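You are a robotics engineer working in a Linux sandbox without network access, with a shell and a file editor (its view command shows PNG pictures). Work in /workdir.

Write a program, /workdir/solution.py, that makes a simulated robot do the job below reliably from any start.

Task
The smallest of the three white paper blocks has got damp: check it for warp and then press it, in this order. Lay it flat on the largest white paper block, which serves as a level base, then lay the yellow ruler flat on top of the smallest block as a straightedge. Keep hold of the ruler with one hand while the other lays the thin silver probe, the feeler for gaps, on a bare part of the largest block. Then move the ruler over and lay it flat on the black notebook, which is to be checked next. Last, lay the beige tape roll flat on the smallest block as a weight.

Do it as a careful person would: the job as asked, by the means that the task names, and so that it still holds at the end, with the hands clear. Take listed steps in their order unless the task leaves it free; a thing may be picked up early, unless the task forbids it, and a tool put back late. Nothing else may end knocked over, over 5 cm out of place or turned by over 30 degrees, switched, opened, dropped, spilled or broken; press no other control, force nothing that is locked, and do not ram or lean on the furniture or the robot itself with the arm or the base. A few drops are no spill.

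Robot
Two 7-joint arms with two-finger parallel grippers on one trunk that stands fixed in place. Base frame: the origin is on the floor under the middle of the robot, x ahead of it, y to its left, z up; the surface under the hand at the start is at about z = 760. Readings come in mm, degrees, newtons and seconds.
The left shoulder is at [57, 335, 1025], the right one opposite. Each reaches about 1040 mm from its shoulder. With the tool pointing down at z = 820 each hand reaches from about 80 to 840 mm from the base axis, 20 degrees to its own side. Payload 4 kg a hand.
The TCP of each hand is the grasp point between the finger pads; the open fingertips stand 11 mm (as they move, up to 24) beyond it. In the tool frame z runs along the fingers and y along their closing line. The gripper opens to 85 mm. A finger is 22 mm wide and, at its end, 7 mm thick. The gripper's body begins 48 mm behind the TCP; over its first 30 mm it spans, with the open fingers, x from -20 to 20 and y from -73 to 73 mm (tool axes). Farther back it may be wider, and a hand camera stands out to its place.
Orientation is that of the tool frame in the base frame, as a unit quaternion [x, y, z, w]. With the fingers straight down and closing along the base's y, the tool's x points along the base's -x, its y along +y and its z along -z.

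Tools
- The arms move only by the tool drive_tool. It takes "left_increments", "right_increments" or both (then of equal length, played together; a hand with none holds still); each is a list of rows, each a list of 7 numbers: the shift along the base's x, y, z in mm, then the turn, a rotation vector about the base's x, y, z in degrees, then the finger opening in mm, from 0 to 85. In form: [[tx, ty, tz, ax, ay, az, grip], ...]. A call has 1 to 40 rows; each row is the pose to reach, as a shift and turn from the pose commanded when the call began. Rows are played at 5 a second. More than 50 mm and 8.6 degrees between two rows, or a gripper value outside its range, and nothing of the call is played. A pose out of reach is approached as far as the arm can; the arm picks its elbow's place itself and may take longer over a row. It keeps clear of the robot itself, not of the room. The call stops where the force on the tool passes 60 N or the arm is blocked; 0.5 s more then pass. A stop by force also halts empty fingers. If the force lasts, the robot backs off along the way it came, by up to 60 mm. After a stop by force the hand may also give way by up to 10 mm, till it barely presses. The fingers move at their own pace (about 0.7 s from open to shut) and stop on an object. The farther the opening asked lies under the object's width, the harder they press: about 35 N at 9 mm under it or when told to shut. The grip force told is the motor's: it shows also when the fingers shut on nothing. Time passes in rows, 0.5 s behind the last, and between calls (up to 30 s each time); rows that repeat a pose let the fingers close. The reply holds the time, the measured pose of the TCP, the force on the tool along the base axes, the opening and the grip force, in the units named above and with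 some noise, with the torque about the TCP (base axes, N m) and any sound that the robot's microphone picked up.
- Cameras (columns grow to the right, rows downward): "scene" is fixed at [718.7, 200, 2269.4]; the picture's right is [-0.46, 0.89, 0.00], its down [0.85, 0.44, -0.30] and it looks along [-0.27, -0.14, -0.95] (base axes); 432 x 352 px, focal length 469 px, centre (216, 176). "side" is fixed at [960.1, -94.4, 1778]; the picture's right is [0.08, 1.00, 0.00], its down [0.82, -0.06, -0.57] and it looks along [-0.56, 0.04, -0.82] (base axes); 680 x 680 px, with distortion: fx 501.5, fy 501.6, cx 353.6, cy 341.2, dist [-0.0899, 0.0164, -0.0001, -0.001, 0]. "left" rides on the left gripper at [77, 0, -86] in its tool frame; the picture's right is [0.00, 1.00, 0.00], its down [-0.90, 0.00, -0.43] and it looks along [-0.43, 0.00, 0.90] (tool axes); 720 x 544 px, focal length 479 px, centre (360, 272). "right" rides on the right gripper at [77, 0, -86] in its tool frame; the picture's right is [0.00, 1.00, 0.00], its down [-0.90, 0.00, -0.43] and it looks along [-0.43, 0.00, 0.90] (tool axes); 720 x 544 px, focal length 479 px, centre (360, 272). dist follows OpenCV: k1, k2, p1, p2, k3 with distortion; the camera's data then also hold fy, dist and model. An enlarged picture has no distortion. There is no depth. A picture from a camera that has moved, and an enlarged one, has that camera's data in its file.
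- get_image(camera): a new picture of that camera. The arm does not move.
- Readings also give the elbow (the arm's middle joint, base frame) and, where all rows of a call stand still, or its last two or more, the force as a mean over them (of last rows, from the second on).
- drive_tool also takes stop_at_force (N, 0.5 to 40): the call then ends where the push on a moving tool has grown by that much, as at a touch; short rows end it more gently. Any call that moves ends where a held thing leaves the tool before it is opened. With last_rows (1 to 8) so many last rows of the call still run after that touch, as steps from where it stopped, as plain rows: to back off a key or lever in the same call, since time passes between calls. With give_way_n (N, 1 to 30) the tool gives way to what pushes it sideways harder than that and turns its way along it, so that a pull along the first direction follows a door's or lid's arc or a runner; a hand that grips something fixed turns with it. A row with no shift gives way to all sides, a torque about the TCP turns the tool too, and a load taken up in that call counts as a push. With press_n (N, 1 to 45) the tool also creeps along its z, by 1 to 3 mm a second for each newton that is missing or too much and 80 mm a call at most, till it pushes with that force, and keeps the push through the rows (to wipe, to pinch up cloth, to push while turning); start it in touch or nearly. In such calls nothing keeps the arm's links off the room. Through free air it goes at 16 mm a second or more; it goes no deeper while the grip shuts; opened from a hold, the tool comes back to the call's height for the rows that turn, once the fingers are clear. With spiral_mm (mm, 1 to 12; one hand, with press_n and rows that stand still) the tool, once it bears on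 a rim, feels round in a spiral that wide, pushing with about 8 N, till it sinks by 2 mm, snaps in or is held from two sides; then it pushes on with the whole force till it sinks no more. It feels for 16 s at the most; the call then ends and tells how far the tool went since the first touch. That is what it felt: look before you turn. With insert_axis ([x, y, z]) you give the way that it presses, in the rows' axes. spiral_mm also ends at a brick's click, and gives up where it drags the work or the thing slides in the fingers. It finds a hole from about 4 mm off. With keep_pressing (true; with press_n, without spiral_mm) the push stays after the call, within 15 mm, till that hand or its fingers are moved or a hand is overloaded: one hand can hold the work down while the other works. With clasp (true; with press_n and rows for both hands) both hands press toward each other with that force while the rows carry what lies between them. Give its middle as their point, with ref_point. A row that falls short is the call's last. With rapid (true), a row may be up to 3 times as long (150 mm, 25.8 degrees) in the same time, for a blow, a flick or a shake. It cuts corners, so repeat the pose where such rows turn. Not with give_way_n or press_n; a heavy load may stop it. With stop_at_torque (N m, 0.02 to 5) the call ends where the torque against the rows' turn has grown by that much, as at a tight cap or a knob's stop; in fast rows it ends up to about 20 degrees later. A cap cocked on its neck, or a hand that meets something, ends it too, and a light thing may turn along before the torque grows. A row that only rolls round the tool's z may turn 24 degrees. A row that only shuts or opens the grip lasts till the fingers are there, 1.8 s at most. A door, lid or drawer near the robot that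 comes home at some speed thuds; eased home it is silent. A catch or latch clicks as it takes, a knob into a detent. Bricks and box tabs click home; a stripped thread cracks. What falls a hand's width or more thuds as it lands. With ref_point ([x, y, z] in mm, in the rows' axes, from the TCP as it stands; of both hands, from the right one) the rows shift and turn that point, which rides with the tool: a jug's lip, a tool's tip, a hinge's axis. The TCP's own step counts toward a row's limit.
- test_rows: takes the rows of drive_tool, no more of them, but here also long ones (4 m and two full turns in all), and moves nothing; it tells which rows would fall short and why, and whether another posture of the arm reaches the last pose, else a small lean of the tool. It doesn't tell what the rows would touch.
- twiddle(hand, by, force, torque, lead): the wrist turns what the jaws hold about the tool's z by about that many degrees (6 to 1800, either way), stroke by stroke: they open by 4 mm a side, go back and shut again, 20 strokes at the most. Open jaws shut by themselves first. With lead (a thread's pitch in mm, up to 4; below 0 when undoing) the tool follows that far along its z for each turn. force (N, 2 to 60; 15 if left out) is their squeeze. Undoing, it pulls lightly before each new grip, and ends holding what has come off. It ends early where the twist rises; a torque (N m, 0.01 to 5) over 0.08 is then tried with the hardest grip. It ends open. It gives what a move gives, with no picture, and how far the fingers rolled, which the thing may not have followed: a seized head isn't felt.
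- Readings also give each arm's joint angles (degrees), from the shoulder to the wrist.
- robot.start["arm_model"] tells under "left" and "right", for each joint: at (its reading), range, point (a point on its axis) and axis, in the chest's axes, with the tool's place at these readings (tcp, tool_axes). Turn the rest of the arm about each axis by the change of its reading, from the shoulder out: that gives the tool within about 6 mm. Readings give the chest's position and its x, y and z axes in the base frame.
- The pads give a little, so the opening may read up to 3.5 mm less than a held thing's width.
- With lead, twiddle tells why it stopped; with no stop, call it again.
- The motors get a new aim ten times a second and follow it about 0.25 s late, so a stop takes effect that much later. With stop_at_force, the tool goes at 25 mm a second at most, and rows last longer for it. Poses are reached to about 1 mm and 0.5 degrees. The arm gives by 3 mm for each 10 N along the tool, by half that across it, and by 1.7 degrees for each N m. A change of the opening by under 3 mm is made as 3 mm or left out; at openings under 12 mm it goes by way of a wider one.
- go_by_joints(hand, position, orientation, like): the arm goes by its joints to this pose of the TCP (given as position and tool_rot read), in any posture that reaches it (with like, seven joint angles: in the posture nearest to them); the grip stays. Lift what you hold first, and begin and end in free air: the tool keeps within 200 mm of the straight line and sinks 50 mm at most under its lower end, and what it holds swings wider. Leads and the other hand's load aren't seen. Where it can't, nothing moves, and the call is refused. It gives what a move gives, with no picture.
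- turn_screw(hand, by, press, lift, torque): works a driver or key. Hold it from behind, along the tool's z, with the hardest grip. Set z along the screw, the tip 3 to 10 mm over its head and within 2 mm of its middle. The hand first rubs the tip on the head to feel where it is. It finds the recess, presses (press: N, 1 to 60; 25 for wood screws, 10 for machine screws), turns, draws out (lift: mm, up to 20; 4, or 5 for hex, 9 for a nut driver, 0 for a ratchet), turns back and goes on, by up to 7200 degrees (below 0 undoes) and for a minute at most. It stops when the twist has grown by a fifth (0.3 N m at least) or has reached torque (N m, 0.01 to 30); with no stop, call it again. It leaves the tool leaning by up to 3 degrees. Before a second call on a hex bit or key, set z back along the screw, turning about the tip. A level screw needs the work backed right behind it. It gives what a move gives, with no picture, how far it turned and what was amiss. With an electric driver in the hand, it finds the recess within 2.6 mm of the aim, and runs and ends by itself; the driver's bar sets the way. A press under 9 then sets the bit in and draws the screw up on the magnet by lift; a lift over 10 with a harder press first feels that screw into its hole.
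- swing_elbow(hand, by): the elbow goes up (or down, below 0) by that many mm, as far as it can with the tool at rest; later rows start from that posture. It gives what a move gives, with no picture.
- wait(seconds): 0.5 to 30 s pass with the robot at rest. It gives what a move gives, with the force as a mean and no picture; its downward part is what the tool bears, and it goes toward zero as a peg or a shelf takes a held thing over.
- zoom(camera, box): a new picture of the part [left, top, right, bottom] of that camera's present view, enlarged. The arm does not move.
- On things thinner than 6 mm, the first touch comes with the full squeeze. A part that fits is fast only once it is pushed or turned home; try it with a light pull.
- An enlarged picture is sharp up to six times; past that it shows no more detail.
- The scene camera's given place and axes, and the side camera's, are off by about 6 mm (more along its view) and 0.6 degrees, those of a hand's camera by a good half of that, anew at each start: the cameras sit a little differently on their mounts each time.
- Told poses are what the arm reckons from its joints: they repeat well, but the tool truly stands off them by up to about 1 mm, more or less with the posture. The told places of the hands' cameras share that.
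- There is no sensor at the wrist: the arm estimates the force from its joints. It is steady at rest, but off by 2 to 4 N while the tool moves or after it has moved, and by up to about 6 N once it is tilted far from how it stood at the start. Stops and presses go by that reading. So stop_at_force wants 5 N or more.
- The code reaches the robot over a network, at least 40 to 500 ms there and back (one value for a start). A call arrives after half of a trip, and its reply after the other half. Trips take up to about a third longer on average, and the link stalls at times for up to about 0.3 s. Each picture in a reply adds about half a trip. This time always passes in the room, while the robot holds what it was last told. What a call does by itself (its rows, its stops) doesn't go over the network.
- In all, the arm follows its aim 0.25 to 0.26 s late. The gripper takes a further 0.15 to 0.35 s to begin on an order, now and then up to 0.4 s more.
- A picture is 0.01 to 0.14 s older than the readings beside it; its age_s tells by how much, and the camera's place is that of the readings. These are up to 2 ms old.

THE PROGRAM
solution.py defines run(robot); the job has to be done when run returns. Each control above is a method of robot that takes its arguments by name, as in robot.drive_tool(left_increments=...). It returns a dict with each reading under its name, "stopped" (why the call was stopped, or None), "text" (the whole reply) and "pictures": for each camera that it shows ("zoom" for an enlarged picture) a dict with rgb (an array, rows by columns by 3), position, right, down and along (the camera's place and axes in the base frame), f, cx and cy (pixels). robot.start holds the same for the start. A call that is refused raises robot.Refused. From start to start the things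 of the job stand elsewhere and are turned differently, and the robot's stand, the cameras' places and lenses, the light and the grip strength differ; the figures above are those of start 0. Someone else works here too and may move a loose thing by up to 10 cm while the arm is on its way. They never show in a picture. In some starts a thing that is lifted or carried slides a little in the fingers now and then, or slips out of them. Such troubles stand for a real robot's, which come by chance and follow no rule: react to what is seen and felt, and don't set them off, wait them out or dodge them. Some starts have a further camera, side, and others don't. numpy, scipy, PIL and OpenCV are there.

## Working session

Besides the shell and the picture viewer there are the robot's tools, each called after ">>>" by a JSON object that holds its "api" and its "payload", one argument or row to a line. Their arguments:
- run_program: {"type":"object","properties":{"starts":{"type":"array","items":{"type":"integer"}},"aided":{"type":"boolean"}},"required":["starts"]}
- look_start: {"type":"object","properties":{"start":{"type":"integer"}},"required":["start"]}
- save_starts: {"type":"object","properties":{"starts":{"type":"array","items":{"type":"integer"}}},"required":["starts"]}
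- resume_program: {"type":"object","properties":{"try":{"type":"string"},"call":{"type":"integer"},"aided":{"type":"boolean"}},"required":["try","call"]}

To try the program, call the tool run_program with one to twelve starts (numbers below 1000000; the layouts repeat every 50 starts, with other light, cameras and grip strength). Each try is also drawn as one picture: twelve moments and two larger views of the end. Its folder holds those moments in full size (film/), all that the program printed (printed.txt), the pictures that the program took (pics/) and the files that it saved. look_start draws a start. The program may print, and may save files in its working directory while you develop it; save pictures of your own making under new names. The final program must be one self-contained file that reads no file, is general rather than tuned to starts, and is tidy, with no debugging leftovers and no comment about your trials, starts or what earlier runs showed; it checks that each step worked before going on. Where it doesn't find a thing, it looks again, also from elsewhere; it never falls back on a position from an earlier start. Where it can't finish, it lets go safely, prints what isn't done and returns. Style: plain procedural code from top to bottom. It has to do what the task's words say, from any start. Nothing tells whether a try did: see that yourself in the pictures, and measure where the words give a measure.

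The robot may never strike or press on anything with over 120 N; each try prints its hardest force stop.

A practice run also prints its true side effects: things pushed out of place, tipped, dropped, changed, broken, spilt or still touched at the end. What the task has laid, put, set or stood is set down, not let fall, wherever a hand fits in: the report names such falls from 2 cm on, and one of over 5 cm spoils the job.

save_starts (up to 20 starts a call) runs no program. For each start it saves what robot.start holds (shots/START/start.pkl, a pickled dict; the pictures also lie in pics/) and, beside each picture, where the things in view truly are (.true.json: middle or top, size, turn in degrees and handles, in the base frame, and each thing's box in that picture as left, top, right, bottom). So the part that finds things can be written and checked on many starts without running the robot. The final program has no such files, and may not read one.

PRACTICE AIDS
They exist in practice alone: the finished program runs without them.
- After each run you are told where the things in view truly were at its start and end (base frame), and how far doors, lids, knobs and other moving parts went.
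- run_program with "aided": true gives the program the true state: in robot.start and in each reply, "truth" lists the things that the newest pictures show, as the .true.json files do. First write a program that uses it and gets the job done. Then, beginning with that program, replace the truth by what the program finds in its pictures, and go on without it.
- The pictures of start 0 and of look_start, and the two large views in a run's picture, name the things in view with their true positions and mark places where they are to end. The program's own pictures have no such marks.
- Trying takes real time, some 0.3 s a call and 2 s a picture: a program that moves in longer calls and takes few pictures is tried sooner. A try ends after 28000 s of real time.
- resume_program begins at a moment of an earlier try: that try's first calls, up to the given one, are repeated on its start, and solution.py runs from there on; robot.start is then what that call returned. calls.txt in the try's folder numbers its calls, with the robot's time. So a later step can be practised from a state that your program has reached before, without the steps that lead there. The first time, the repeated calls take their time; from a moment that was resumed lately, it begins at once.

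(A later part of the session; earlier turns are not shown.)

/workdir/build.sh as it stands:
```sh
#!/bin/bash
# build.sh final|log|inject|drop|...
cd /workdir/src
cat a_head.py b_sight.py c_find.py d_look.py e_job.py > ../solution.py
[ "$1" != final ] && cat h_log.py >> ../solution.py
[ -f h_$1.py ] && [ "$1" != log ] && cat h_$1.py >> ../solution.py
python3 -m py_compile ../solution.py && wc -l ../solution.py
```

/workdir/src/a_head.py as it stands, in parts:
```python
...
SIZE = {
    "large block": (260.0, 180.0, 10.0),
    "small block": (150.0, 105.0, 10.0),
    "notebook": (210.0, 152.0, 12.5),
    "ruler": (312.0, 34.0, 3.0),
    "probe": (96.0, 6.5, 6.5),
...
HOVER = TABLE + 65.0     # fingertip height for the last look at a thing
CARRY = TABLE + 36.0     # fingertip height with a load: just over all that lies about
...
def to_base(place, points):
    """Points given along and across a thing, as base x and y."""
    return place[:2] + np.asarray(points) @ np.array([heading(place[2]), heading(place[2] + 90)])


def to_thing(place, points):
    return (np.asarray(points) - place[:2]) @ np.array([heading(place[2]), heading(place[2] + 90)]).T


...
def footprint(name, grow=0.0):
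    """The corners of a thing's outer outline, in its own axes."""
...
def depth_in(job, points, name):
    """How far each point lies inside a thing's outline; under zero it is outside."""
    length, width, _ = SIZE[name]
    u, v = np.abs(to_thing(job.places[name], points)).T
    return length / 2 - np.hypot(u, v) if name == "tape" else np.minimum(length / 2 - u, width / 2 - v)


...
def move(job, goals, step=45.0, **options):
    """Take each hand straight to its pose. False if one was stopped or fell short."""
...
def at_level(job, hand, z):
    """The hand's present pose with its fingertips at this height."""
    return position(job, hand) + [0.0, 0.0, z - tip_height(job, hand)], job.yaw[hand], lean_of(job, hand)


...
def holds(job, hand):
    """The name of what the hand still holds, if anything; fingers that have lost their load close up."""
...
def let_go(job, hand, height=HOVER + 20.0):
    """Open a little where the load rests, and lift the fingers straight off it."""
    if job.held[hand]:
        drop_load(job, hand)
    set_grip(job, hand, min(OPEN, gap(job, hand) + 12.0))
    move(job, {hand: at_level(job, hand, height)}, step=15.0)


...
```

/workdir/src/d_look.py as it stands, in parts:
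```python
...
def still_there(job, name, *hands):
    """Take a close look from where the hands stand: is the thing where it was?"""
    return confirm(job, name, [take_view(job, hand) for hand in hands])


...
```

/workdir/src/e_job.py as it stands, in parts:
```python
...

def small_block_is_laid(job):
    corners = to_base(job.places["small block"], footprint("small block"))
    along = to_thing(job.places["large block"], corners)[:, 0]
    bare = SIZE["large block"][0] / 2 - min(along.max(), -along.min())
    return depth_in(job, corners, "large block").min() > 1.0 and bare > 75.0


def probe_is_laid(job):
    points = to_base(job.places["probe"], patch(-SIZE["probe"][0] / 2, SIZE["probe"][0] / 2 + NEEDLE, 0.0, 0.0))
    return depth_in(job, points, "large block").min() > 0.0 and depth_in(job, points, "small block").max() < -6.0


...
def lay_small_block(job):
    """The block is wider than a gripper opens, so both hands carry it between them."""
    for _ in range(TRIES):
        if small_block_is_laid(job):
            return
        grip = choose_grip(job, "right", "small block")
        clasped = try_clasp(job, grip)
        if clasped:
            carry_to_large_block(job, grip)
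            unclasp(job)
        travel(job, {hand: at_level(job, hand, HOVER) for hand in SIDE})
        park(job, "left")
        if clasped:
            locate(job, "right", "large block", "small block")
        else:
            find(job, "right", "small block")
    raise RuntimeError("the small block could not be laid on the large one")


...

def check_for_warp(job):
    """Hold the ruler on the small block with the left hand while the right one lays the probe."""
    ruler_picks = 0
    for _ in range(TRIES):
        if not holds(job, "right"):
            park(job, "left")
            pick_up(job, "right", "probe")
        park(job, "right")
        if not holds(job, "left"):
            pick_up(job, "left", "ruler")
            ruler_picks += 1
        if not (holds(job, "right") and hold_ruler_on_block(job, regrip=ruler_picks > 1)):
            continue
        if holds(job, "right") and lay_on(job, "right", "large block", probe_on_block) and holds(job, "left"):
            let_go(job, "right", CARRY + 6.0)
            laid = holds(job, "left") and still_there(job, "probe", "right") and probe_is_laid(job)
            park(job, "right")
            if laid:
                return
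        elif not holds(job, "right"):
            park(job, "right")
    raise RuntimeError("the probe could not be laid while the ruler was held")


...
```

```bash
cd /workdir && sed -n 105,180p runs/018_start77/log.txt | grep -v "^    view" | cut -c1-200
```

```text
        >> stirring probe [476.0, -266.0, 799.0] -101.0 tilt 6
    58 t104.2 lay_on |r [577.5, 5.8, 820.1] y-115 F[-0.8, -1.7, -1.5] g6.0 j27 
        >> stirring probe [565.0, -13.0, 800.0] -115.0 tilt 11
   confirm large block True [475.0, 28.9, 155.4, 760.0] ERR [1.0, -0.1, 0.4, 0.0] cpu 0.0 seen 0.19 agree 1.00 worst 1.00 pin 1 at [475.0, 29.0, 155.0, 760.0]
    60 t105.2 lay_on |r [577.8, 6.4, 820.7] y-115 F[-0.7, -2.0, -1.0] g6.0 j28 
    61 t108.2 touch_down |r [578.0, 6.4, 794.9] y-115 F[0.1, -1.7, -0.3] g6.0 j28 stopped in row 12 (right hand): touch
        >> stirring probe [565.0, -12.0, 775.0] -115.0 tilt 11
   confirm large block True [475.3, 28.9, 155.4, 760.0] ERR [1.3, -0.1, 0.4, 0.0] cpu 0.0 seen 0.16 agree 1.00 worst 1.00 pin 1 at [475.0, 29.0, 155.0, 760.0]
  -> lay_on True
    63 t109.7 set_grip |r [578.0, 7.2, 796.0] y-115 F[-0.5, -0.2, 1.3] g17.7 j28 
        >> stirring probe [565.0, -12.0, 773.0] -115.0 tilt 30
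    64 t110.7 let_go |r [577.7, 6.2, 824.6] y-115 F[1.4, -2.4, -0.8] g17.9 j28 
   confirm probe False [574.2, 8.1, -114.8, 770.0] ERR [-0.1, 0.2, 0.2, 0.6] cpu 0.2 seen 0.36 agree 0.62 worst 0.04 pin 0 at [572.0, 9.0, -116.0, 770.0]
    66 t113.5 park |r [509.5, -226.4, 845.0] y-115 F[0.2, -1.1, -1.0] g17.9 j36 
    67 t116.1 park |r [439.8, -459.6, 980.1] y-45 F[-0.4, -0.9, 1.0] g17.9 j134 
    68 t117.1 park |l [433.0, 49.3, 819.7] y65 F[0.7, -0.1, -0.6] g34.0 j50 
        >> ruler [432.0, 47.0, 798.0] 65.0 tilt 0
    69 t121.4 park |l [380.0, 522.1, 818.0] y65 F[0.5, -1.0, 0.3] g34.0 j111 
        >> ruler [379.0, 520.0, 796.0] 65.0 tilt 1
pick_up right probe
   grip probe mid [0. 0.] turn 0.0 open 24.5 free 38.7
try_pinch right probe
    70 t125.2 try_pinch |r [573.8, 6.4, 849.1] y-115 F[0.9, 0.1, -1.5] g24.8 j26 
   confirm probe True [576.9, 6.8, -115.7, 770.0] ERR [2.6, -1.1, -0.7, 0.6] cpu 0.2 seen 0.80 agree 0.71 worst 0.50 pin 0 at [577.0, 7.0, -116.0, 770.0]
    72 t127.2 try_pinch |r [577.4, 8.1, 819.4] y-116 F[-1.3, 0.7, 0.6] g24.8 j25 
    73 t130.1 touch_down |r [577.2, 7.8, 793.8] y-116 F[-1.8, -1.6, 0.7] g24.8 j24 stopped in row 11 (right hand): touch
   confirm probe True [576.4, 7.6, -115.4, 770.0] ERR [2.1, -0.4, -0.4, 0.6] cpu 0.2 seen 0.32 agree 0.79 worst 0.46 pin 0 at [576.0, 8.0, -115.0, 770.0]
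    75 t131.2 shut_on |r [577.3, 7.9, 793.8] y-116 F[-2.0, -1.7, 2.0] g24.8 j24 
    76 t133.0 set_grip |r [577.4, 8.2, 794.3] y-116 F[-2.2, -1.3, 2.9] g7.1 j24 
        >> stirring probe [567.0, -13.0, 773.0] -116.0 tilt 28
    77 t134.5 try_pinch |r [577.0, 8.1, 819.2] y-116 F[-1.5, -1.5, -0.1] g7.1 j25 
        >> stirring probe [566.0, -13.0, 798.0] -116.0 tilt 28
  -> try_pinch True
    78 t137.5 park |r [474.3, -267.0, 819.7] y-116 F[0.2, -1.6, -1.1] g7.1 j44 
        >> stirring probe [464.0, -288.0, 799.0] -116.0 tilt 28
    79 t140.3 park |r [380.9, -519.2, 819.9] y-116 F[-0.7, -1.5, -0.1] g7.1 j80 
        >> stirring probe [371.0, -540.0, 799.0] -116.0 tilt 28
lay_on left small block
    80 t144.8 lay_on |l [431.9, 48.9, 818.4] y65 F[0.4, 0.5, 0.0] g34.0 j50 
        >> ruler [431.0, 47.0, 797.0] 65.0 tilt 0
   confirm small block True [437.2, 45.5, -23.2, 770.0] ERR [0.2, 0.5, 0.8, 0.0] cpu 0.0 seen 0.33 agree 1.00 worst 1.00 pin 1 at [437.0, 46.0, -23.0, 770.0]
    82 t145.8 lay_on |l [432.2, 49.1, 820.4] y65 F[0.0, 0.2, 0.4] g34.0 j51 
    83 t148.1 touch_down |l [431.8, 49.3, 803.3] y65 F[-0.1, -0.4, 0.2] g34.0 j50 stopped in row 9 (left hand): touch
        >> ruler [431.0, 47.0, 781.0] 65.0 tilt 0
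   confirm small block True [436.8, 45.2, -23.3, 770.0] ERR [-0.2, 0.2, 0.7, 0.0] cpu 0.0 seen 0.26 agree 1.00 worst 1.00 pin 1 at [437.0, 45.0, -23.0, 770.0]
  -> lay_on True
    85 t149.0 hold_ruler_on_block |l [431.9, 49.3, 803.3] y65 F[-1.5, 0.7, 6.1] g34.0 j50 
lay_on right large block
    86 t152.1 lay_on |r [483.3, -243.7, 819.9] y-115 F[0.0, -0.8, -0.2] g7.1 j46 
        >> stirring probe [472.0, -264.0, 799.0] -115.0 tilt 33
    87 t154.9 lay_on |r [577.9, 6.7, 820.1] y-115 F[1.1, -0.7, -1.3] g7.1 j31 
        >> stirring probe [564.0, -13.0, 799.0] -115.0 tilt 37
   confirm large block True [475.3, 28.8, 155.4, 760.0] ERR [1.3, -0.2, 0.4, 0.0] cpu 0.0 seen 0.20 agree 1.00 worst 1.00 pin 1 at [475.0, 29.0, 155.0, 760.0]
    89 t155.8 lay_on |r [577.7, 6.6, 820.0] y-115 F[1.1, -1.4, -1.3] g7.1 j31 
    90 t158.8 touch_down |r [578.5, 7.8, 795.2] y-115 F[-0.1, -2.2, -0.9] g7.1 j31 stopped in row 12 (right hand): touch
        >> stirring probe [565.0, -12.0, 774.0] -115.0 tilt 37
   confirm large block True [475.3, 28.8, 155.5, 760.0] ERR [1.3, -0.2, 0.5, 0.0] cpu 0.0 seen 0.16 agree 1.00 worst 1.00 pin 1 at [475.0, 29.0, 156.0, 760.0]
  -> lay_on True
    92 t160.3 set_grip |r [578.0, 7.7, 795.8] y-115 F[-1.3, -0.8, 0.7] g18.9 j31 
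        >> stirring probe [564.0, -12.0, 773.0] -115.0 tilt 30
    93 t161.3 let_go |r [578.4, 6.9, 824.7] y-115 F[-0.4, -1.2, -1.1] g18.9 j31 
   confirm probe True [575.6, 6.4, -113.9, 770.0] ERR [2.3, -1.6, 1.1, 0.6] cpu 0.2 seen 0.36 agree 0.64 worst 0.11 pin 0 at [576.0, 6.0, -114.0, 770.0]
    95 t164.2 park |r [509.4, -225.4, 845.1] y-115 F[1.2, -1.1, 0.0] g18.9 j42 
    96 t166.9 park |r [440.0, -460.5, 979.9] y-45 F[0.8, -0.5, -0.7] g18.9 j141 
move_onto left ruler notebook
PRINT INJECT ('ruler', 'notebook') [78. -4.]
```

```bash
cd /workdir && cat src/b_sight.py
```

```text
# ---------------------------------------------------------------- pictures

def camera_frame(view):
    """The camera's place and axes, after its measured mounting error."""
    turn = Rotation.from_rotvec(view.mount[3:], degrees=True).as_matrix()
    return view.origin + view.mount[:3] @ view.axes, turn.T @ view.axes


def project(view, points):
    origin, axes = camera_frame(view)
    seen = (np.asarray(points, float) - origin) @ axes.T
    return view.centre + view.focal * seen[..., :2] / np.maximum(seen[..., 2:], 1.0)


def unproject(view, pixels, z):
    """Base x and y of pixels that show points at height z."""
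    origin, axes = camera_frame(view)
    rays = at_height((pixels - view.centre) / view.focal, 1.0) @ axes
    return origin[:2] + rays[:, :2] * ((z - origin[2]) / rays[:, 2])[:, None]


def cover(mask, view, points, value):
    """Fill the part of a picture that the body with these corners covers."""
    pixels = np.clip(project(view, points), -5000, 5000).astype(np.int32)
    cv2.fillConvexPoly(mask, cv2.convexHull(pixels), value)


def box_corners(x, y, z):
    return np.stack(np.meshgrid(x, y, z), axis=-1).reshape(-1, 3).astype(float)


def hide_robot(job, view):
    """Mark the parts of a picture that fingers, loads and the other arm may cover."""
    for hand in SIDE:
        tcp, tool = position(job, hand), rotation(job, hand)
        inner, tip = gap(job, hand) / 2 - 5.0, tip_length(gap(job, hand))
        parts = []
        for side in (-1, 1):
            parts.append(box_corners([-17, 18], side * np.array([inner, inner + 25]), [tip - 50, tip + 2]))
            parts.append(box_corners([-20, 20], side * np.array([inner, 78]), [-60, tip - 42]))
        if job.held[hand] in ("ruler", "probe"):
            half = SIZE[job.held[hand]][1] / 2 + 5.0
            parts.append(box_corners([-170, 120], [-half, half], [tip - 6, tip]))
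        if hand != view.hand:
            parts.append(box_corners([-55, 95], [-60, 60], [-HAND_LENGTH - 50, -60]))
        for part in parts:
            cover(view.clear, view, tcp + tool.apply(part), 0.0)
    for name in {"small block", "tape"} & set(job.held.values()):
        cover(view.clear, view, solid(name, job.places[name], grow=5.0), 0.0)


def take_view(job, hand):
    picture = job.robot.get_image(camera=hand)["pictures"][hand]
    rgb = cv2.GaussianBlur(np.asarray(picture["rgb"], np.float32), (0, 0), 0.8)
    view = SimpleNamespace(
        hand=hand, rgb=rgb, clear=np.ones(rgb.shape[:2], np.float32), mount=job.mount[hand],
        origin=np.array(picture["position"], float), focal=picture["f"],
        axes=np.array([picture["right"], picture["down"], picture["along"]], float),
        centre=np.array([picture["cx"], picture["cy"]]) - 0.5, likeness={})
    hide_robot(job, view)
    return view


def sample(image, pixels):
    return cv2.remap(image, pixels.astype(np.float32), None, cv2.INTER_LINEAR)


def grid(box, cell):
    x, y = np.arange(box[0], box[1], cell), np.arange(box[2], box[3], cell)
    return np.stack(np.meshgrid(x, y, indexing="ij"), axis=-1)


def ramp(value, zero, one):
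    return np.clip((value - zero) / (one - zero), 0.0, 1.0)


def matness(rgb):
    """How much each pixel looks like the teal desk mat, lit or in shadow."""
    red, green, blue = np.moveaxis(rgb, -1, 0)
    return ramp((np.minimum(green, blue * 1.3) - red) / (green + red + 12.0), 0.1, 0.22)


# ------------------------------------------------------- the map of the desk

def map_cells(points):
    """Columns and rows of base points in the desk's map, which has a cell a millimetre."""
    return (np.asarray(points) - [MAP_BOX[0], MAP_BOX[2]])[..., ::-1]


def paint(cells, name, place, value, grow=0.0):
    corners = map_cells(to_base(place, footprint(name, grow)))
    cv2.fillConvexPoly(cells, np.round(corners).astype(np.int32), value)
    if name == "tape" and value:
        centre = np.round(map_cells(place[:2])).astype(int).tolist()
        cv2.circle(cells, centre, int(SIZE[name][0] / 2 - TAPE_WALL), 0, -1)


def bare_mat(job, views):
    """Which cells of the map the views show, past the job's things, and which of them as bare mat."""
    cells = at_height(grid(MAP_BOX, 1.0), TABLE + 2.0)
    shown, bare = np.zeros((2, *cells.shape[:2]), bool)
    for view in views:
        clear = view.clear.copy()
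        for name, place in job.places.items():
            cover(clear, view, solid(name, place, grow=3.0), 0.0)
        pixels = project(view, cells)
        in_view = sample(clear, pixels) > 0.99
        shown |= in_view
        bare |= in_view & (sample(matness(view.rgb), pixels) > 0.5)
    return shown, bare


def outline_desk(job, views):
    """Keep the extent of the mat: the flush rim and the floor beyond it are in no one's way."""
    bare = cv2.morphologyEx(bare_mat(job, views)[1].astype(np.uint8), cv2.MORPH_OPEN, np.ones((15, 15), np.uint8))
    if not bare.any():
        raise RuntimeError("the desk is not to be seen")
    mat = cv2.fillConvexPoly(np.zeros_like(bare), cv2.convexHull(cv2.findNonZero(bare)), 1)
    job.mat = cv2.erode(mat, np.ones((17, 17), np.uint8))


def update_map(job, views):
    """Note where the views show clutter: whatever is neither mat nor one of the job's things."""
    shown, bare = bare_mat(job, views)
    job.clutter[shown] = ~bare[shown]
    for name, place in job.places.items():
        paint(job.clutter, name, place, 0, grow=4.0 + 0.5 * SIZE[name][2])


def room_around(job, name, z):
    """Each map cell's distance from the nearest thing, the named one aside, that stands higher than z."""
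    taken = cv2.morphologyEx(job.clutter & job.mat, cv2.MORPH_OPEN, np.ones((3, 3), np.uint8))
    for other, place in job.places.items():
        if other != name and other not in job.held.values() and top_of(job, other) > z + 1.0:
            paint(taken, other, place, 1, grow=SPIRAL * (other == "notebook"))
    for snag in job.snags:
        cv2.circle(taken, np.round(map_cells(snag)).astype(int).tolist(), 5, 1, -1)
    return cv2.distanceTransform(1 - taken, cv2.DIST_L2, 5) - cv2.distanceTransform(taken, cv2.DIST_L2, 5)


def clearance(room, points):
    columns, rows = np.round(map_cells(points)).astype(int).T
    return room[np.clip(rows, 0, room.shape[0] - 1), np.clip(columns, 0, room.shape[1] - 1)].min()


def note_snag(job, name, grip):
    """The fingers met something beside a thing: keep them off the spot where they had the least room."""
    room, points = room_around(job, name, job.places[name][3]), to_base(job.places[name], grip.fingers)
    tightest = min(points, key=lambda point: clearance(room, point))
    if clearance(room, tightest) < 10.0:
        job.snags.append(tightest)
```

```bash
cd /workdir && cat src/c_find.py; cat vv.py; sed -n 117,120p runs/018_start77/log.txt | cut -c1-100
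```

```text
# ------------------------------------------------------- recognising things

def disc(view, radius):
    """A round kernel that has about this radius on the table."""
    width = 2 * max(1, int(radius * view.focal / (view.origin[2] - TABLE))) + 1
    return cv2.getStructuringElement(cv2.MORPH_ELLIPSE, (width, width))


def thin_ridges(job, view):
    """Narrow streaks: those lighter than their ground, and on the paper of a block the darker ones too."""
    darkest = view.rgb.min(axis=-1)
    shade, narrow = np.log(darkest + 8.0), disc(view, 4.5)
    lighter = shade - np.log(cv2.medianBlur(darkest.astype(np.uint8), len(disc(view, 11.0))) + 8.5)
    streaks = np.maximum(cv2.morphologyEx(shade, cv2.MORPH_TOPHAT, narrow), cv2.morphologyEx(shade, cv2.MORPH_BLACKHAT, narrow))
    streaks = cv2.morphologyEx(cv2.morphologyEx(streaks, cv2.MORPH_CLOSE, narrow), cv2.MORPH_TOPHAT, disc(view, 7.0))
    paper = np.zeros_like(darkest)
    for block in {"large block", "small block"} & set(job.places):
        cover(paper, view, solid(block, job.places[block], grow=-5.0)[4:], 1.0)
    return 6.0 * np.tanh(np.maximum(lighter / 1.5, streaks * paper / 0.12))


def likeness(job, view, name):
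    """A picture that is high on the named thing and drops at its rim. One unit is a faint edge."""
    kind = name.split()[-1]
    if kind not in view.likeness:
        red, green, blue = np.moveaxis(view.rgb, -1, 0)
        darkest, brightest = view.rgb.min(axis=-1), view.rgb.max(axis=-1)
        if kind == "block":
            value = darkest / 2.5
        elif kind == "ruler":
            value = ((red + green) / 2 - blue) / 20.0
        elif kind == "tape":
            value = 30.0 * (red - blue) / (red + blue + 30.0)
        elif kind == "notebook":
            value = 5.0 * ramp((brightest - darkest) / (brightest + 12.0), 0.42, 0.15) * ramp(brightest, 150.0, 100.0)
            value = cv2.morphologyEx(value, cv2.MORPH_OPEN, disc(view, 2.5))
        else:
            value = thin_ridges(job, view)
        view.likeness[kind] = value.astype(np.float32)
    return view.likeness[kind]


def hide_rim(mask, view, name, place, outside, inside):
    """Take a band along a thing's rim, with its side faces, out of a mask."""
    rest = np.ones_like(mask)
    cover(rest, view, solid(name, place, grow=outside), 0.0)
    cover(rest, view, solid(name, place, grow=-inside)[4:], 1.0)
    mask *= rest


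def telling(job, view, name, z):
    """The parts of a picture in which other known things neither hide nor mimic a thing lying at height z."""
    clear = view.clear.copy()
    if name == "small block" and z > TABLE + 5.0:
        hide_rim(clear, view, "large block", job.places["large block"], 15.0, 2.5)
    if name == "probe" and z > TABLE + 5.0 and "small block" in job.places:
        hide_rim(clear, view, "small block", job.places["small block"], 4.0, 5.0)
    for other, place in job.places.items():
        if name in RESTS_ON[other] and place[3] > z + 2.0 and other not in job.held.values():
            cover(clear, view, solid(other, place, grow=1.0), 0.0)
    return clear


def rim(name):
    """Points round a thing's outline and their outward normals, in its own axes."""
    u, v = SIZE[name][0] / 2, SIZE[name][1] / 2
    if name == "tape":
        normals = heading(np.arange(0.0, 360.0, 6.0)).T
        return np.vstack([u * normals, (u - TAPE_WALL) * normals[::2]]), np.vstack([normals, -normals[::2]])
    lines = []
    for side in (-1, 1):
        if name == "probe":
            lines += [((4 - u, side * v), (u - 12, side * v), (0, side)),
                      ((u + 6, side), (u + NEEDLE - 5, side), (0, side)), ((-u, -1), (-u, 1), (-1, 0))]
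        else:
            lines += [((6 - u, side * v), (u - 6, side * v), (0, side)), ((side * u, 6 - v), (side * u, v - 6), (side, 0))]
    points = [np.linspace(start, end, int(np.linalg.norm(np.subtract(end, start)) / 5) + 2) for start, end, _ in lines]
    normals = [np.tile(line[2], (len(part), 1)) for line, part in zip(lines, points)]
    return np.vstack(points), np.vstack(normals).astype(float)


def outline_height(name):
    return SIZE[name][2] / (1 if name.endswith("block") else 2)


def find_edges(job, view, name, place, reach):
    """Look across each point of the rim for the edge that lies within reach of it."""
    own_points, own_normals = rim(name)
    points, normals = to_base(place, own_points), to_base(place, own_normals) - place[:2]
    z = np.full(len(points), place[3] + outline_height(name))
    if name in ("tape", "ruler", "notebook"):
        z = place[3] + SIZE[name][2] * (np.sum(normals * (view.origin[:2] - points), axis=1) < 0.0)
    offsets = np.arange(-reach - 2.0, reach + 2.1, 0.5)
    lattice = (points[:, None, None] + offsets[:, None, None] * normals[:, None, None]
               + np.linspace(-4.0, 4.0, 7)[:, None] * (normals @ [[0, 1], [-1, 0]])[:, None, None])
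    pixels = project(view, at_height(lattice, z[:, None, None])).reshape(len(points), -1, 2)
    profile = sample(likeness(job, view, name), pixels).reshape(lattice.shape[:3]).mean(axis=2)
    drop = (profile[:, :-4] + profile[:, 1:-3] - profile[:, 3:-1] - profile[:, 4:])[:, 1:-1] / 2
    offsets = offsets[3:-3]
    appeal = np.log1p(np.maximum(drop, 0.0)) * np.exp(-0.5 * (offsets / reach) ** 2)
    peak = np.pad((drop[:, 1:-1] > drop[:, :-2]) & (drop[:, 1:-1] >= drop[:, 2:]), ((0, 0), (1, 1)))
    best = np.clip(np.argmax(appeal * peak, axis=1), 1, len(offsets) - 2)
    before, top, after = (drop[np.arange(len(points)), best + step] for step in (-1, 0, 1))
    offset = offsets[best] + np.clip(0.25 * (after - before) / np.maximum(2 * top - before - after, 1e-6), -0.3, 0.3)
    shown = sample(telling(job, view, name, place[3]), pixels).min(axis=1) > 0.99
    found = shown & (top > 0.8) & peak.any(axis=1)
    return SimpleNamespace(view=view, shown=shown, found=found, offset=offset, z=z[found],
                           pixels=project(view, at_height(points + offset[:, None] * normals, z))[found],
                           points=own_points[found], normals=own_normals[found])


def misfit(edges, place):
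    """How far each edge that was found lies outside the rim of a thing at this place."""
    seen = to_thing(place, unproject(edges.view, edges.pixels, edges.z))
    return np.sum((seen - edges.points) * edges.normals, axis=1)


def fit_place(job, name, views, guess, reaches=(8.0, 4.0, 3.0)):
    """Settle a guess on the edges in the views, and tell how well they bear it out.

    seen is the share of the rim that is in view, agree the share of that on which an edge lies,
    worst the same for the poorest side, and pinned whether edges fix the thing along both its axes.
    """
    place, leeway = np.array(guess, float), np.array([30.0, 30.0, 20.0, 1.8])
    for reach in reaches:
        place[3] = support_under(job, name, place)
        edges = [find_edges(job, view, name, place, reach) for view in views]

        def residuals(change):
            moved, swell = place + [*change[:3], 0.0], change[3]
            return np.concatenate([misfit(part, moved) - swell for part in edges] + [0.3 * change[:3], [swell] * 3])

        change = least_squares(residuals, np.zeros(4), bounds=(-leeway, leeway), loss="cauchy", f_scale=reach / 4, max_nfev=30).x
        place[:3] += change[:3] * [1.0, 1.0, name != "tape"]
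    slack, normals = SLACK.get(name, 1.8), rim(name)[1]
    edges = [find_edges(job, view, name, place, slack + 3.0) for view in views]
    shown = sum(part.shown * 1.0 for part in edges)
    strays = change[3] + patch(-CAMERA_PLAY, CAMERA_PLAY, -CAMERA_PLAY, CAMERA_PLAY, step=1.0) @ normals.T
    agree = sum(max(part.found / (1.0 + ((part.offset - strays) / slack) ** 4), key=np.sum) for part in edges)
    sides = [side for side in (normals @ heading(np.arange(0, 360, 90)) > 0.7).T if shown[side].sum() >= 4]
    return SimpleNamespace(place=place, seen=np.mean(shown > 0), agree=agree.sum() / max(shown.sum(), 1.0),
                           worst=min([1.0] + [agree[side].sum() / shown[side].sum() for side in sides]),
                           pinned=(np.minimum(agree, 1.0) @ normals ** 2).min() > 5.0)


def contrast(image, shown, blur):
    """Where an image stands above or under its surroundings, from -1 to 1."""
    around = cv2.GaussianBlur(image * shown, (0, 0), blur) / (cv2.GaussianBlur(shown, (0, 0), blur) + 1e-6)
    return np.tanh(image - around) * shown


def template(name, angle, cell, blur):
    """The contrast that the thing alone would give, turned by angle."""
    length, width, _ = SIZE[name]
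    turned = np.array([0.0, 0.0, angle])
    size = cell * np.ceil(np.abs(to_base(turned, footprint(name))).max(axis=0) / cell + 2 * blur)
    u, v = np.moveaxis(to_thing(turned, grid((-size[0], size[0] + 0.1, -size[1], size[1] + 0.1), cell)), -1, 0)
    outside = np.maximum(np.abs(u) - length / 2, np.abs(v) - width / 2)
    if name == "tape":
        outside = np.abs(np.hypot(u, v) - (width - TAPE_WALL) / 2) - TAPE_WALL / 2
    if name == "probe":
        outside = np.minimum(outside, np.maximum(np.abs(u - (length + NEEDLE) / 2) - NEEDLE / 2, np.abs(v) - 1.0))
    inside = ramp(outside, cell / 2, -cell / 2).astype(np.float32)
    return inside - cv2.GaussianBlur(inside, (0, 0), blur)


def likely_places(job, name, views, cell, count, near=None, turned=True):
    """The places, near a point or anywhere, where the views laid flat on the desk look most like the thing."""
    span = SIZE[name][0] / 2 + STRAY + 55.0
    box = MAP_BOX if near is None else (near[0] - span, near[0] + span, near[1] - span, near[1] + span)
    cells, blur = grid(box, cell), 2.5
    z = job.places[name][3] if name in job.places else TABLE
    pixels = [project(view, at_height(cells, z + outline_height(name))) for view in views]
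    shown = [(sample(telling(job, view, name, z), part) > 0.99).astype(np.float32) for view, part in zip(views, pixels)]
    picture = sum(contrast(sample(likeness(job, view, name), part), mask, blur) for view, part, mask in zip(views, pixels, shown))
    picture, seen = picture / np.maximum(sum(shown), 1.0), np.minimum(sum(shown), 1.0)
    angles = (0.0, {"tape": 1.0, "probe": 360.0}.get(name, 180.0)) if turned else job.places[name][2] + [-12.0, 12.0]
    best, best_angle = np.full((2, *cells.shape[:2]), -1.0)
    for angle in np.arange(*angles, 250.0 * cell / max(SIZE[name][0], 140.0)):
        kernel = template(name, angle, cell, blur)
        weight = cv2.filter2D(seen, -1, np.abs(kernel), borderType=cv2.BORDER_CONSTANT) + 0.4 * np.abs(kernel).sum()
        score = cv2.filter2D(picture, -1, kernel, borderType=cv2.BORDER_CONSTANT) / weight
        best_angle[score > best] = angle
        best = np.maximum(best, score)
    if near is None:
        best[cv2.dilate(sample(job.mat, map_cells(cells)), np.ones((int(50 / cell),) * 2)) == 0] = -1.0
    else:
        best[np.linalg.norm(cells - near, axis=-1) > STRAY] = -1.0
    places = []
    for _ in range(count):
        top = np.unravel_index(np.argmax(best), best.shape)
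        places.append(np.array([*cells[top], best_angle[top], z]))
        best[np.linalg.norm(cells - cells[top], axis=-1) < 20.0] = -1.0
    return places


def convincing(job, name, fit):
    """Whether enough of the rim agrees. Less is asked where edges are faint, after false alarms,
    and of a thing that has slipped from the hand and may lie askew.
    """
    faint = name == "tape" or (name in ("small block", "probe") and fit.place[3] > TABLE)
    bar = max(0.45, (0.62 if faint else 0.8) - 0.12 * job.leniency[name])
    return fit.agree > bar and fit.worst > bar - 0.58


def recognise(job, name, views, near=None, in_part=False):
    """Search the views for a thing, near a point or all over the desk, and note its place.

    With in_part a corner of it is enough, provided that it has hardly turned.
    """
    guesses = likely_places(job, name, views, 1.5 if name == "probe" else 2.5, 8, near, turned=not in_part)
    fits = [fit_place(job, name, views, guess) for guess in guesses]
    fit = max(fits, key=lambda fit: fit.agree ** 2 * min(fit.seen, 0.8))
    job.hunch[name] = fit.place[:2]
    known = job.places.get(name)
    unmoved = known is not None and np.linalg.norm(fit.place[:2] - known[:2]) < 6.0
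    job.leniency[name] += unmoved and fit.seen > 0.1
    enough = fit.pinned if in_part else fit.seen > (0.35 if name in FLAT and known is not None and near is not None else 0.75)
    if enough and convincing(job, name, fit):
        job.places[name] = fit.place
        return True
    return False


def confirm(job, name, views, least_seen=0.0):
    """Whether the views, which may show only part of a thing, bear out its place. Refines that place."""
    fit = fit_place(job, name, views, job.places[name])
    if fit.seen < least_seen or not convincing(job, name, fit):
        return False
    job.places[name] = fit.place
    return True


def sightings(job, name, views):
    """A thing's rough place and its edges, fitted to each view alone, in the views that show it well."""
    options = []
    for guess in likely_places(job, name, views, 4.0, 3):
        fits = [(view, fit_place(job, name, [view], guess, (14.0, 8.0, 4.0, 3.0))) for view in views]
        options.append([(view, fit) for view, fit in fits if fit.seen > 0.35 and fit.agree > 0.75])
    merits = [max([0.0] + [fit.seen * fit.agree for _, fit in option]) for option in options]
    if max(merits) < 0.7:
        return None, []
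    option = options[int(np.argmax(merits))]
    return option[0][1].place, [find_edges(job, view, name, fit.place, 3.0) for view, fit in option]


def calibrate(job, views):
    """Measure how each hand's camera sits on its mount, from things that are seen from several sides."""
    seen = [sightings(job, name, views) for name in ("large block", "small block", "ruler", "tape")]
    seen = [(place, parts) for place, parts in seen if parts]
    spread = np.tile([1.5, 1.5, 1.5, 0.15, 0.15, 0.15], 2)

    def misfits(values):
        job.mount["left"][:], job.mount["right"][:] = values[:6], values[6:12]
        return np.concatenate([[]] + [misfit(edges, place + [*change[:3], 0.0]) - change[3]
                                      for (place, parts), change in zip(seen, values[12:].reshape(-1, 4)) for edges in parts])

    def residuals(values, weights):
        return np.concatenate([weights * misfits(values), values[:12] / spread, 0.01 * values[12:]])

    values, weights = np.zeros(12 + 4 * len(seen)), 1.0
    for tolerance in (4.0, 3.0, 2.0, 1.5, 1.0, 1.0, 1.0):
        values = least_squares(residuals, values, args=(weights,), method="lm", max_nfev=3 * len(values)).x
        weights = 1.0 / (1.0 + (misfits(values) / tolerance) ** 2)
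import pickle,sys,cv2,numpy as np,glob
def rgb(v): return cv2.imdecode(v['pic']['rgb'],1)
def sheet(ims,cols,out,scale=1.0):
    ims=[cv2.resize(i,None,fx=scale,fy=scale,interpolation=cv2.INTER_AREA) if scale!=1 else i for i in ims]
    while len(ims)%cols: ims.append(np.zeros_like(ims[0]))
    cv2.imwrite(out,np.vstack([np.hstack(ims[i:i+cols]) for i in range(0,len(ims),cols)])[...,::-1])
if __name__=='__main__':
    d='runs/'+sys.argv[1]; V=pickle.load(open(d+'/views.pkl','rb'))
    if len(sys.argv)==2:
        for i,v in enumerate(V): print(i,v['hand'],v['who'],v['subject'],v['held'])
    else:
        idx=[int(a) for a in sys.argv[3:]]; ims=[]
        for i in idx:
            im=rgb(V[i]).copy(); cv2.putText(im,f"{i} {V[i]['subject']}",(5,25),0,0.8,(255,0,255),2); ims.append(im)
        sheet(ims,min(len(ims),3 if len(ims)>4 else 2),'v/s.png',float(sys.argv[2]))
        >> stirring probe [565.0, -12.0, 773.0] -115.0 tilt 30
    64 t110.7 let_go |r [577.7, 6.2, 824.6] y-115 F[1.4, -2.4, -0.8] g17.9 j28 
    view 23 right still_there probe
   confirm probe False [574.2, 8.1, -114.8, 770.0] ERR [-0.1, 0.2, 0.2, 0.6] cpu 0.2 seen 0.36 agree
```

```bash
cd /workdir && export OMP_NUM_THREADS=1 && timeout 100 python3 vv.py 018_start77 0.8 23 24 25 30
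```

```text
(no output)
```

View /workdir/v/s.png

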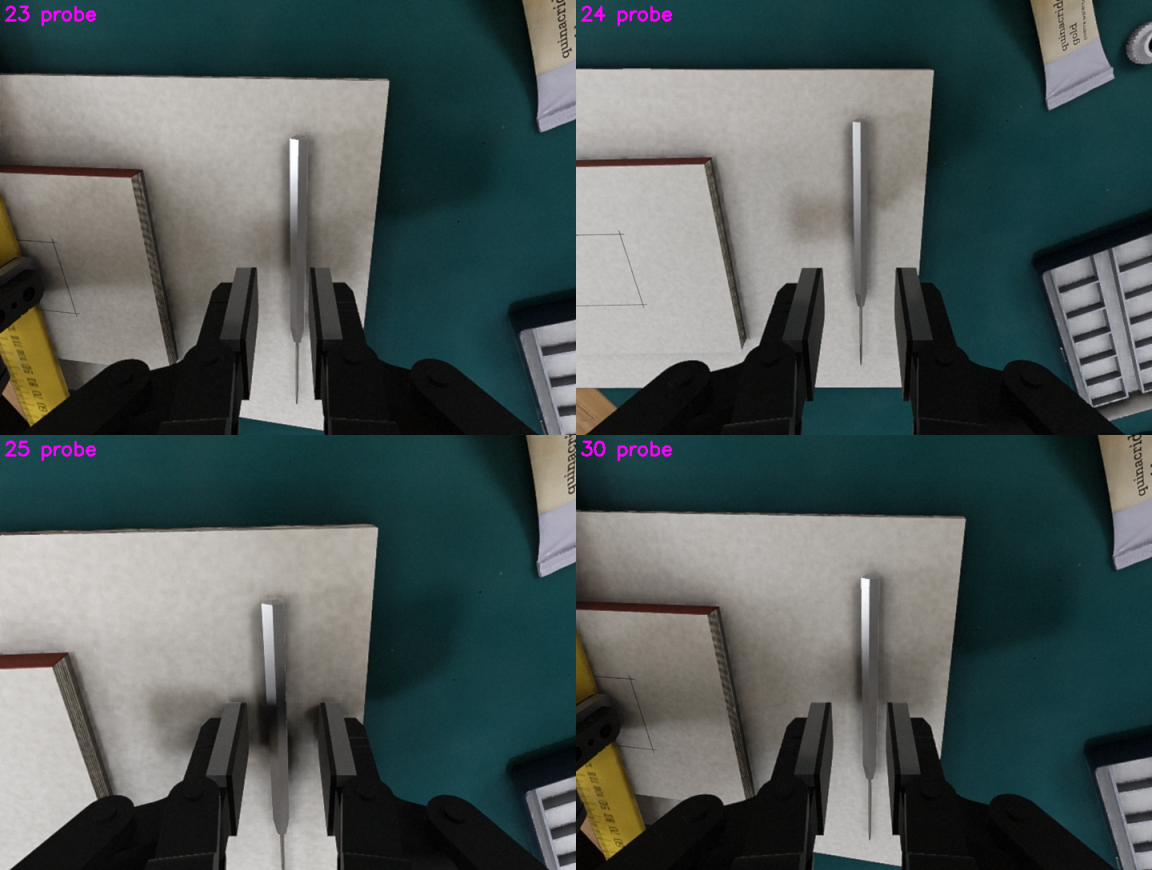

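```bash
cd /workdir && python3 - <<'E'
p='src/e_job.py'; s=open(p).read()
old=s[s.index('def small_block_is_laid(job):'):s.index('def probe_is_laid(job):')]
new='''def small_block_is_laid(job, bare=0.0):
    """Whether it lies wholly on the large block, and leaves so long an end of that bare."""
    corners = to_base(job.places["small block"], footprint("small block"))
    along = to_thing(job.places["large block"], corners)[:, 0]
    return (depth_in(job, corners, "large block").min() > 1.0
            and SIZE["large block"][0] / 2 - min(along.max(), -along.min()) > bare)


'''
s=s.replace(old,new)
s=s.replace('''        if small_block_is_laid(job):
            return
        grip = choose_grip''','''        if small_block_is_laid(job, bare=75.0):
            return
        grip = choose_grip''')
s=s.replace('''def check_for_warp(job):''','''def release_probe(job):
    """Let the probe go and see where it lies. Silver on white is faint, so a second look may be needed."""
    let_go(job, "right", CARRY + 6.0)
    if not still_there(job, "probe", "right"):
        job.leniency["probe"] += 1
        move(job, {"right": at_level(job, "right", HOVER)}, step=15.0)
        if not still_there(job, "probe", "right"):
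            return False
    return probe_is_laid(job)


def check_for_warp(job):''')
s=s.replace('''            let_go(job, "right", CARRY + 6.0)
            laid = holds(job, "left") and still_there(job, "probe", "right") and probe_is_laid(job)
''','''            laid = release_probe(job) and holds(job, "left")
''')
open(p,'w').write(s)
E
./build.sh log
```

```text
1399 ../solution.py
```

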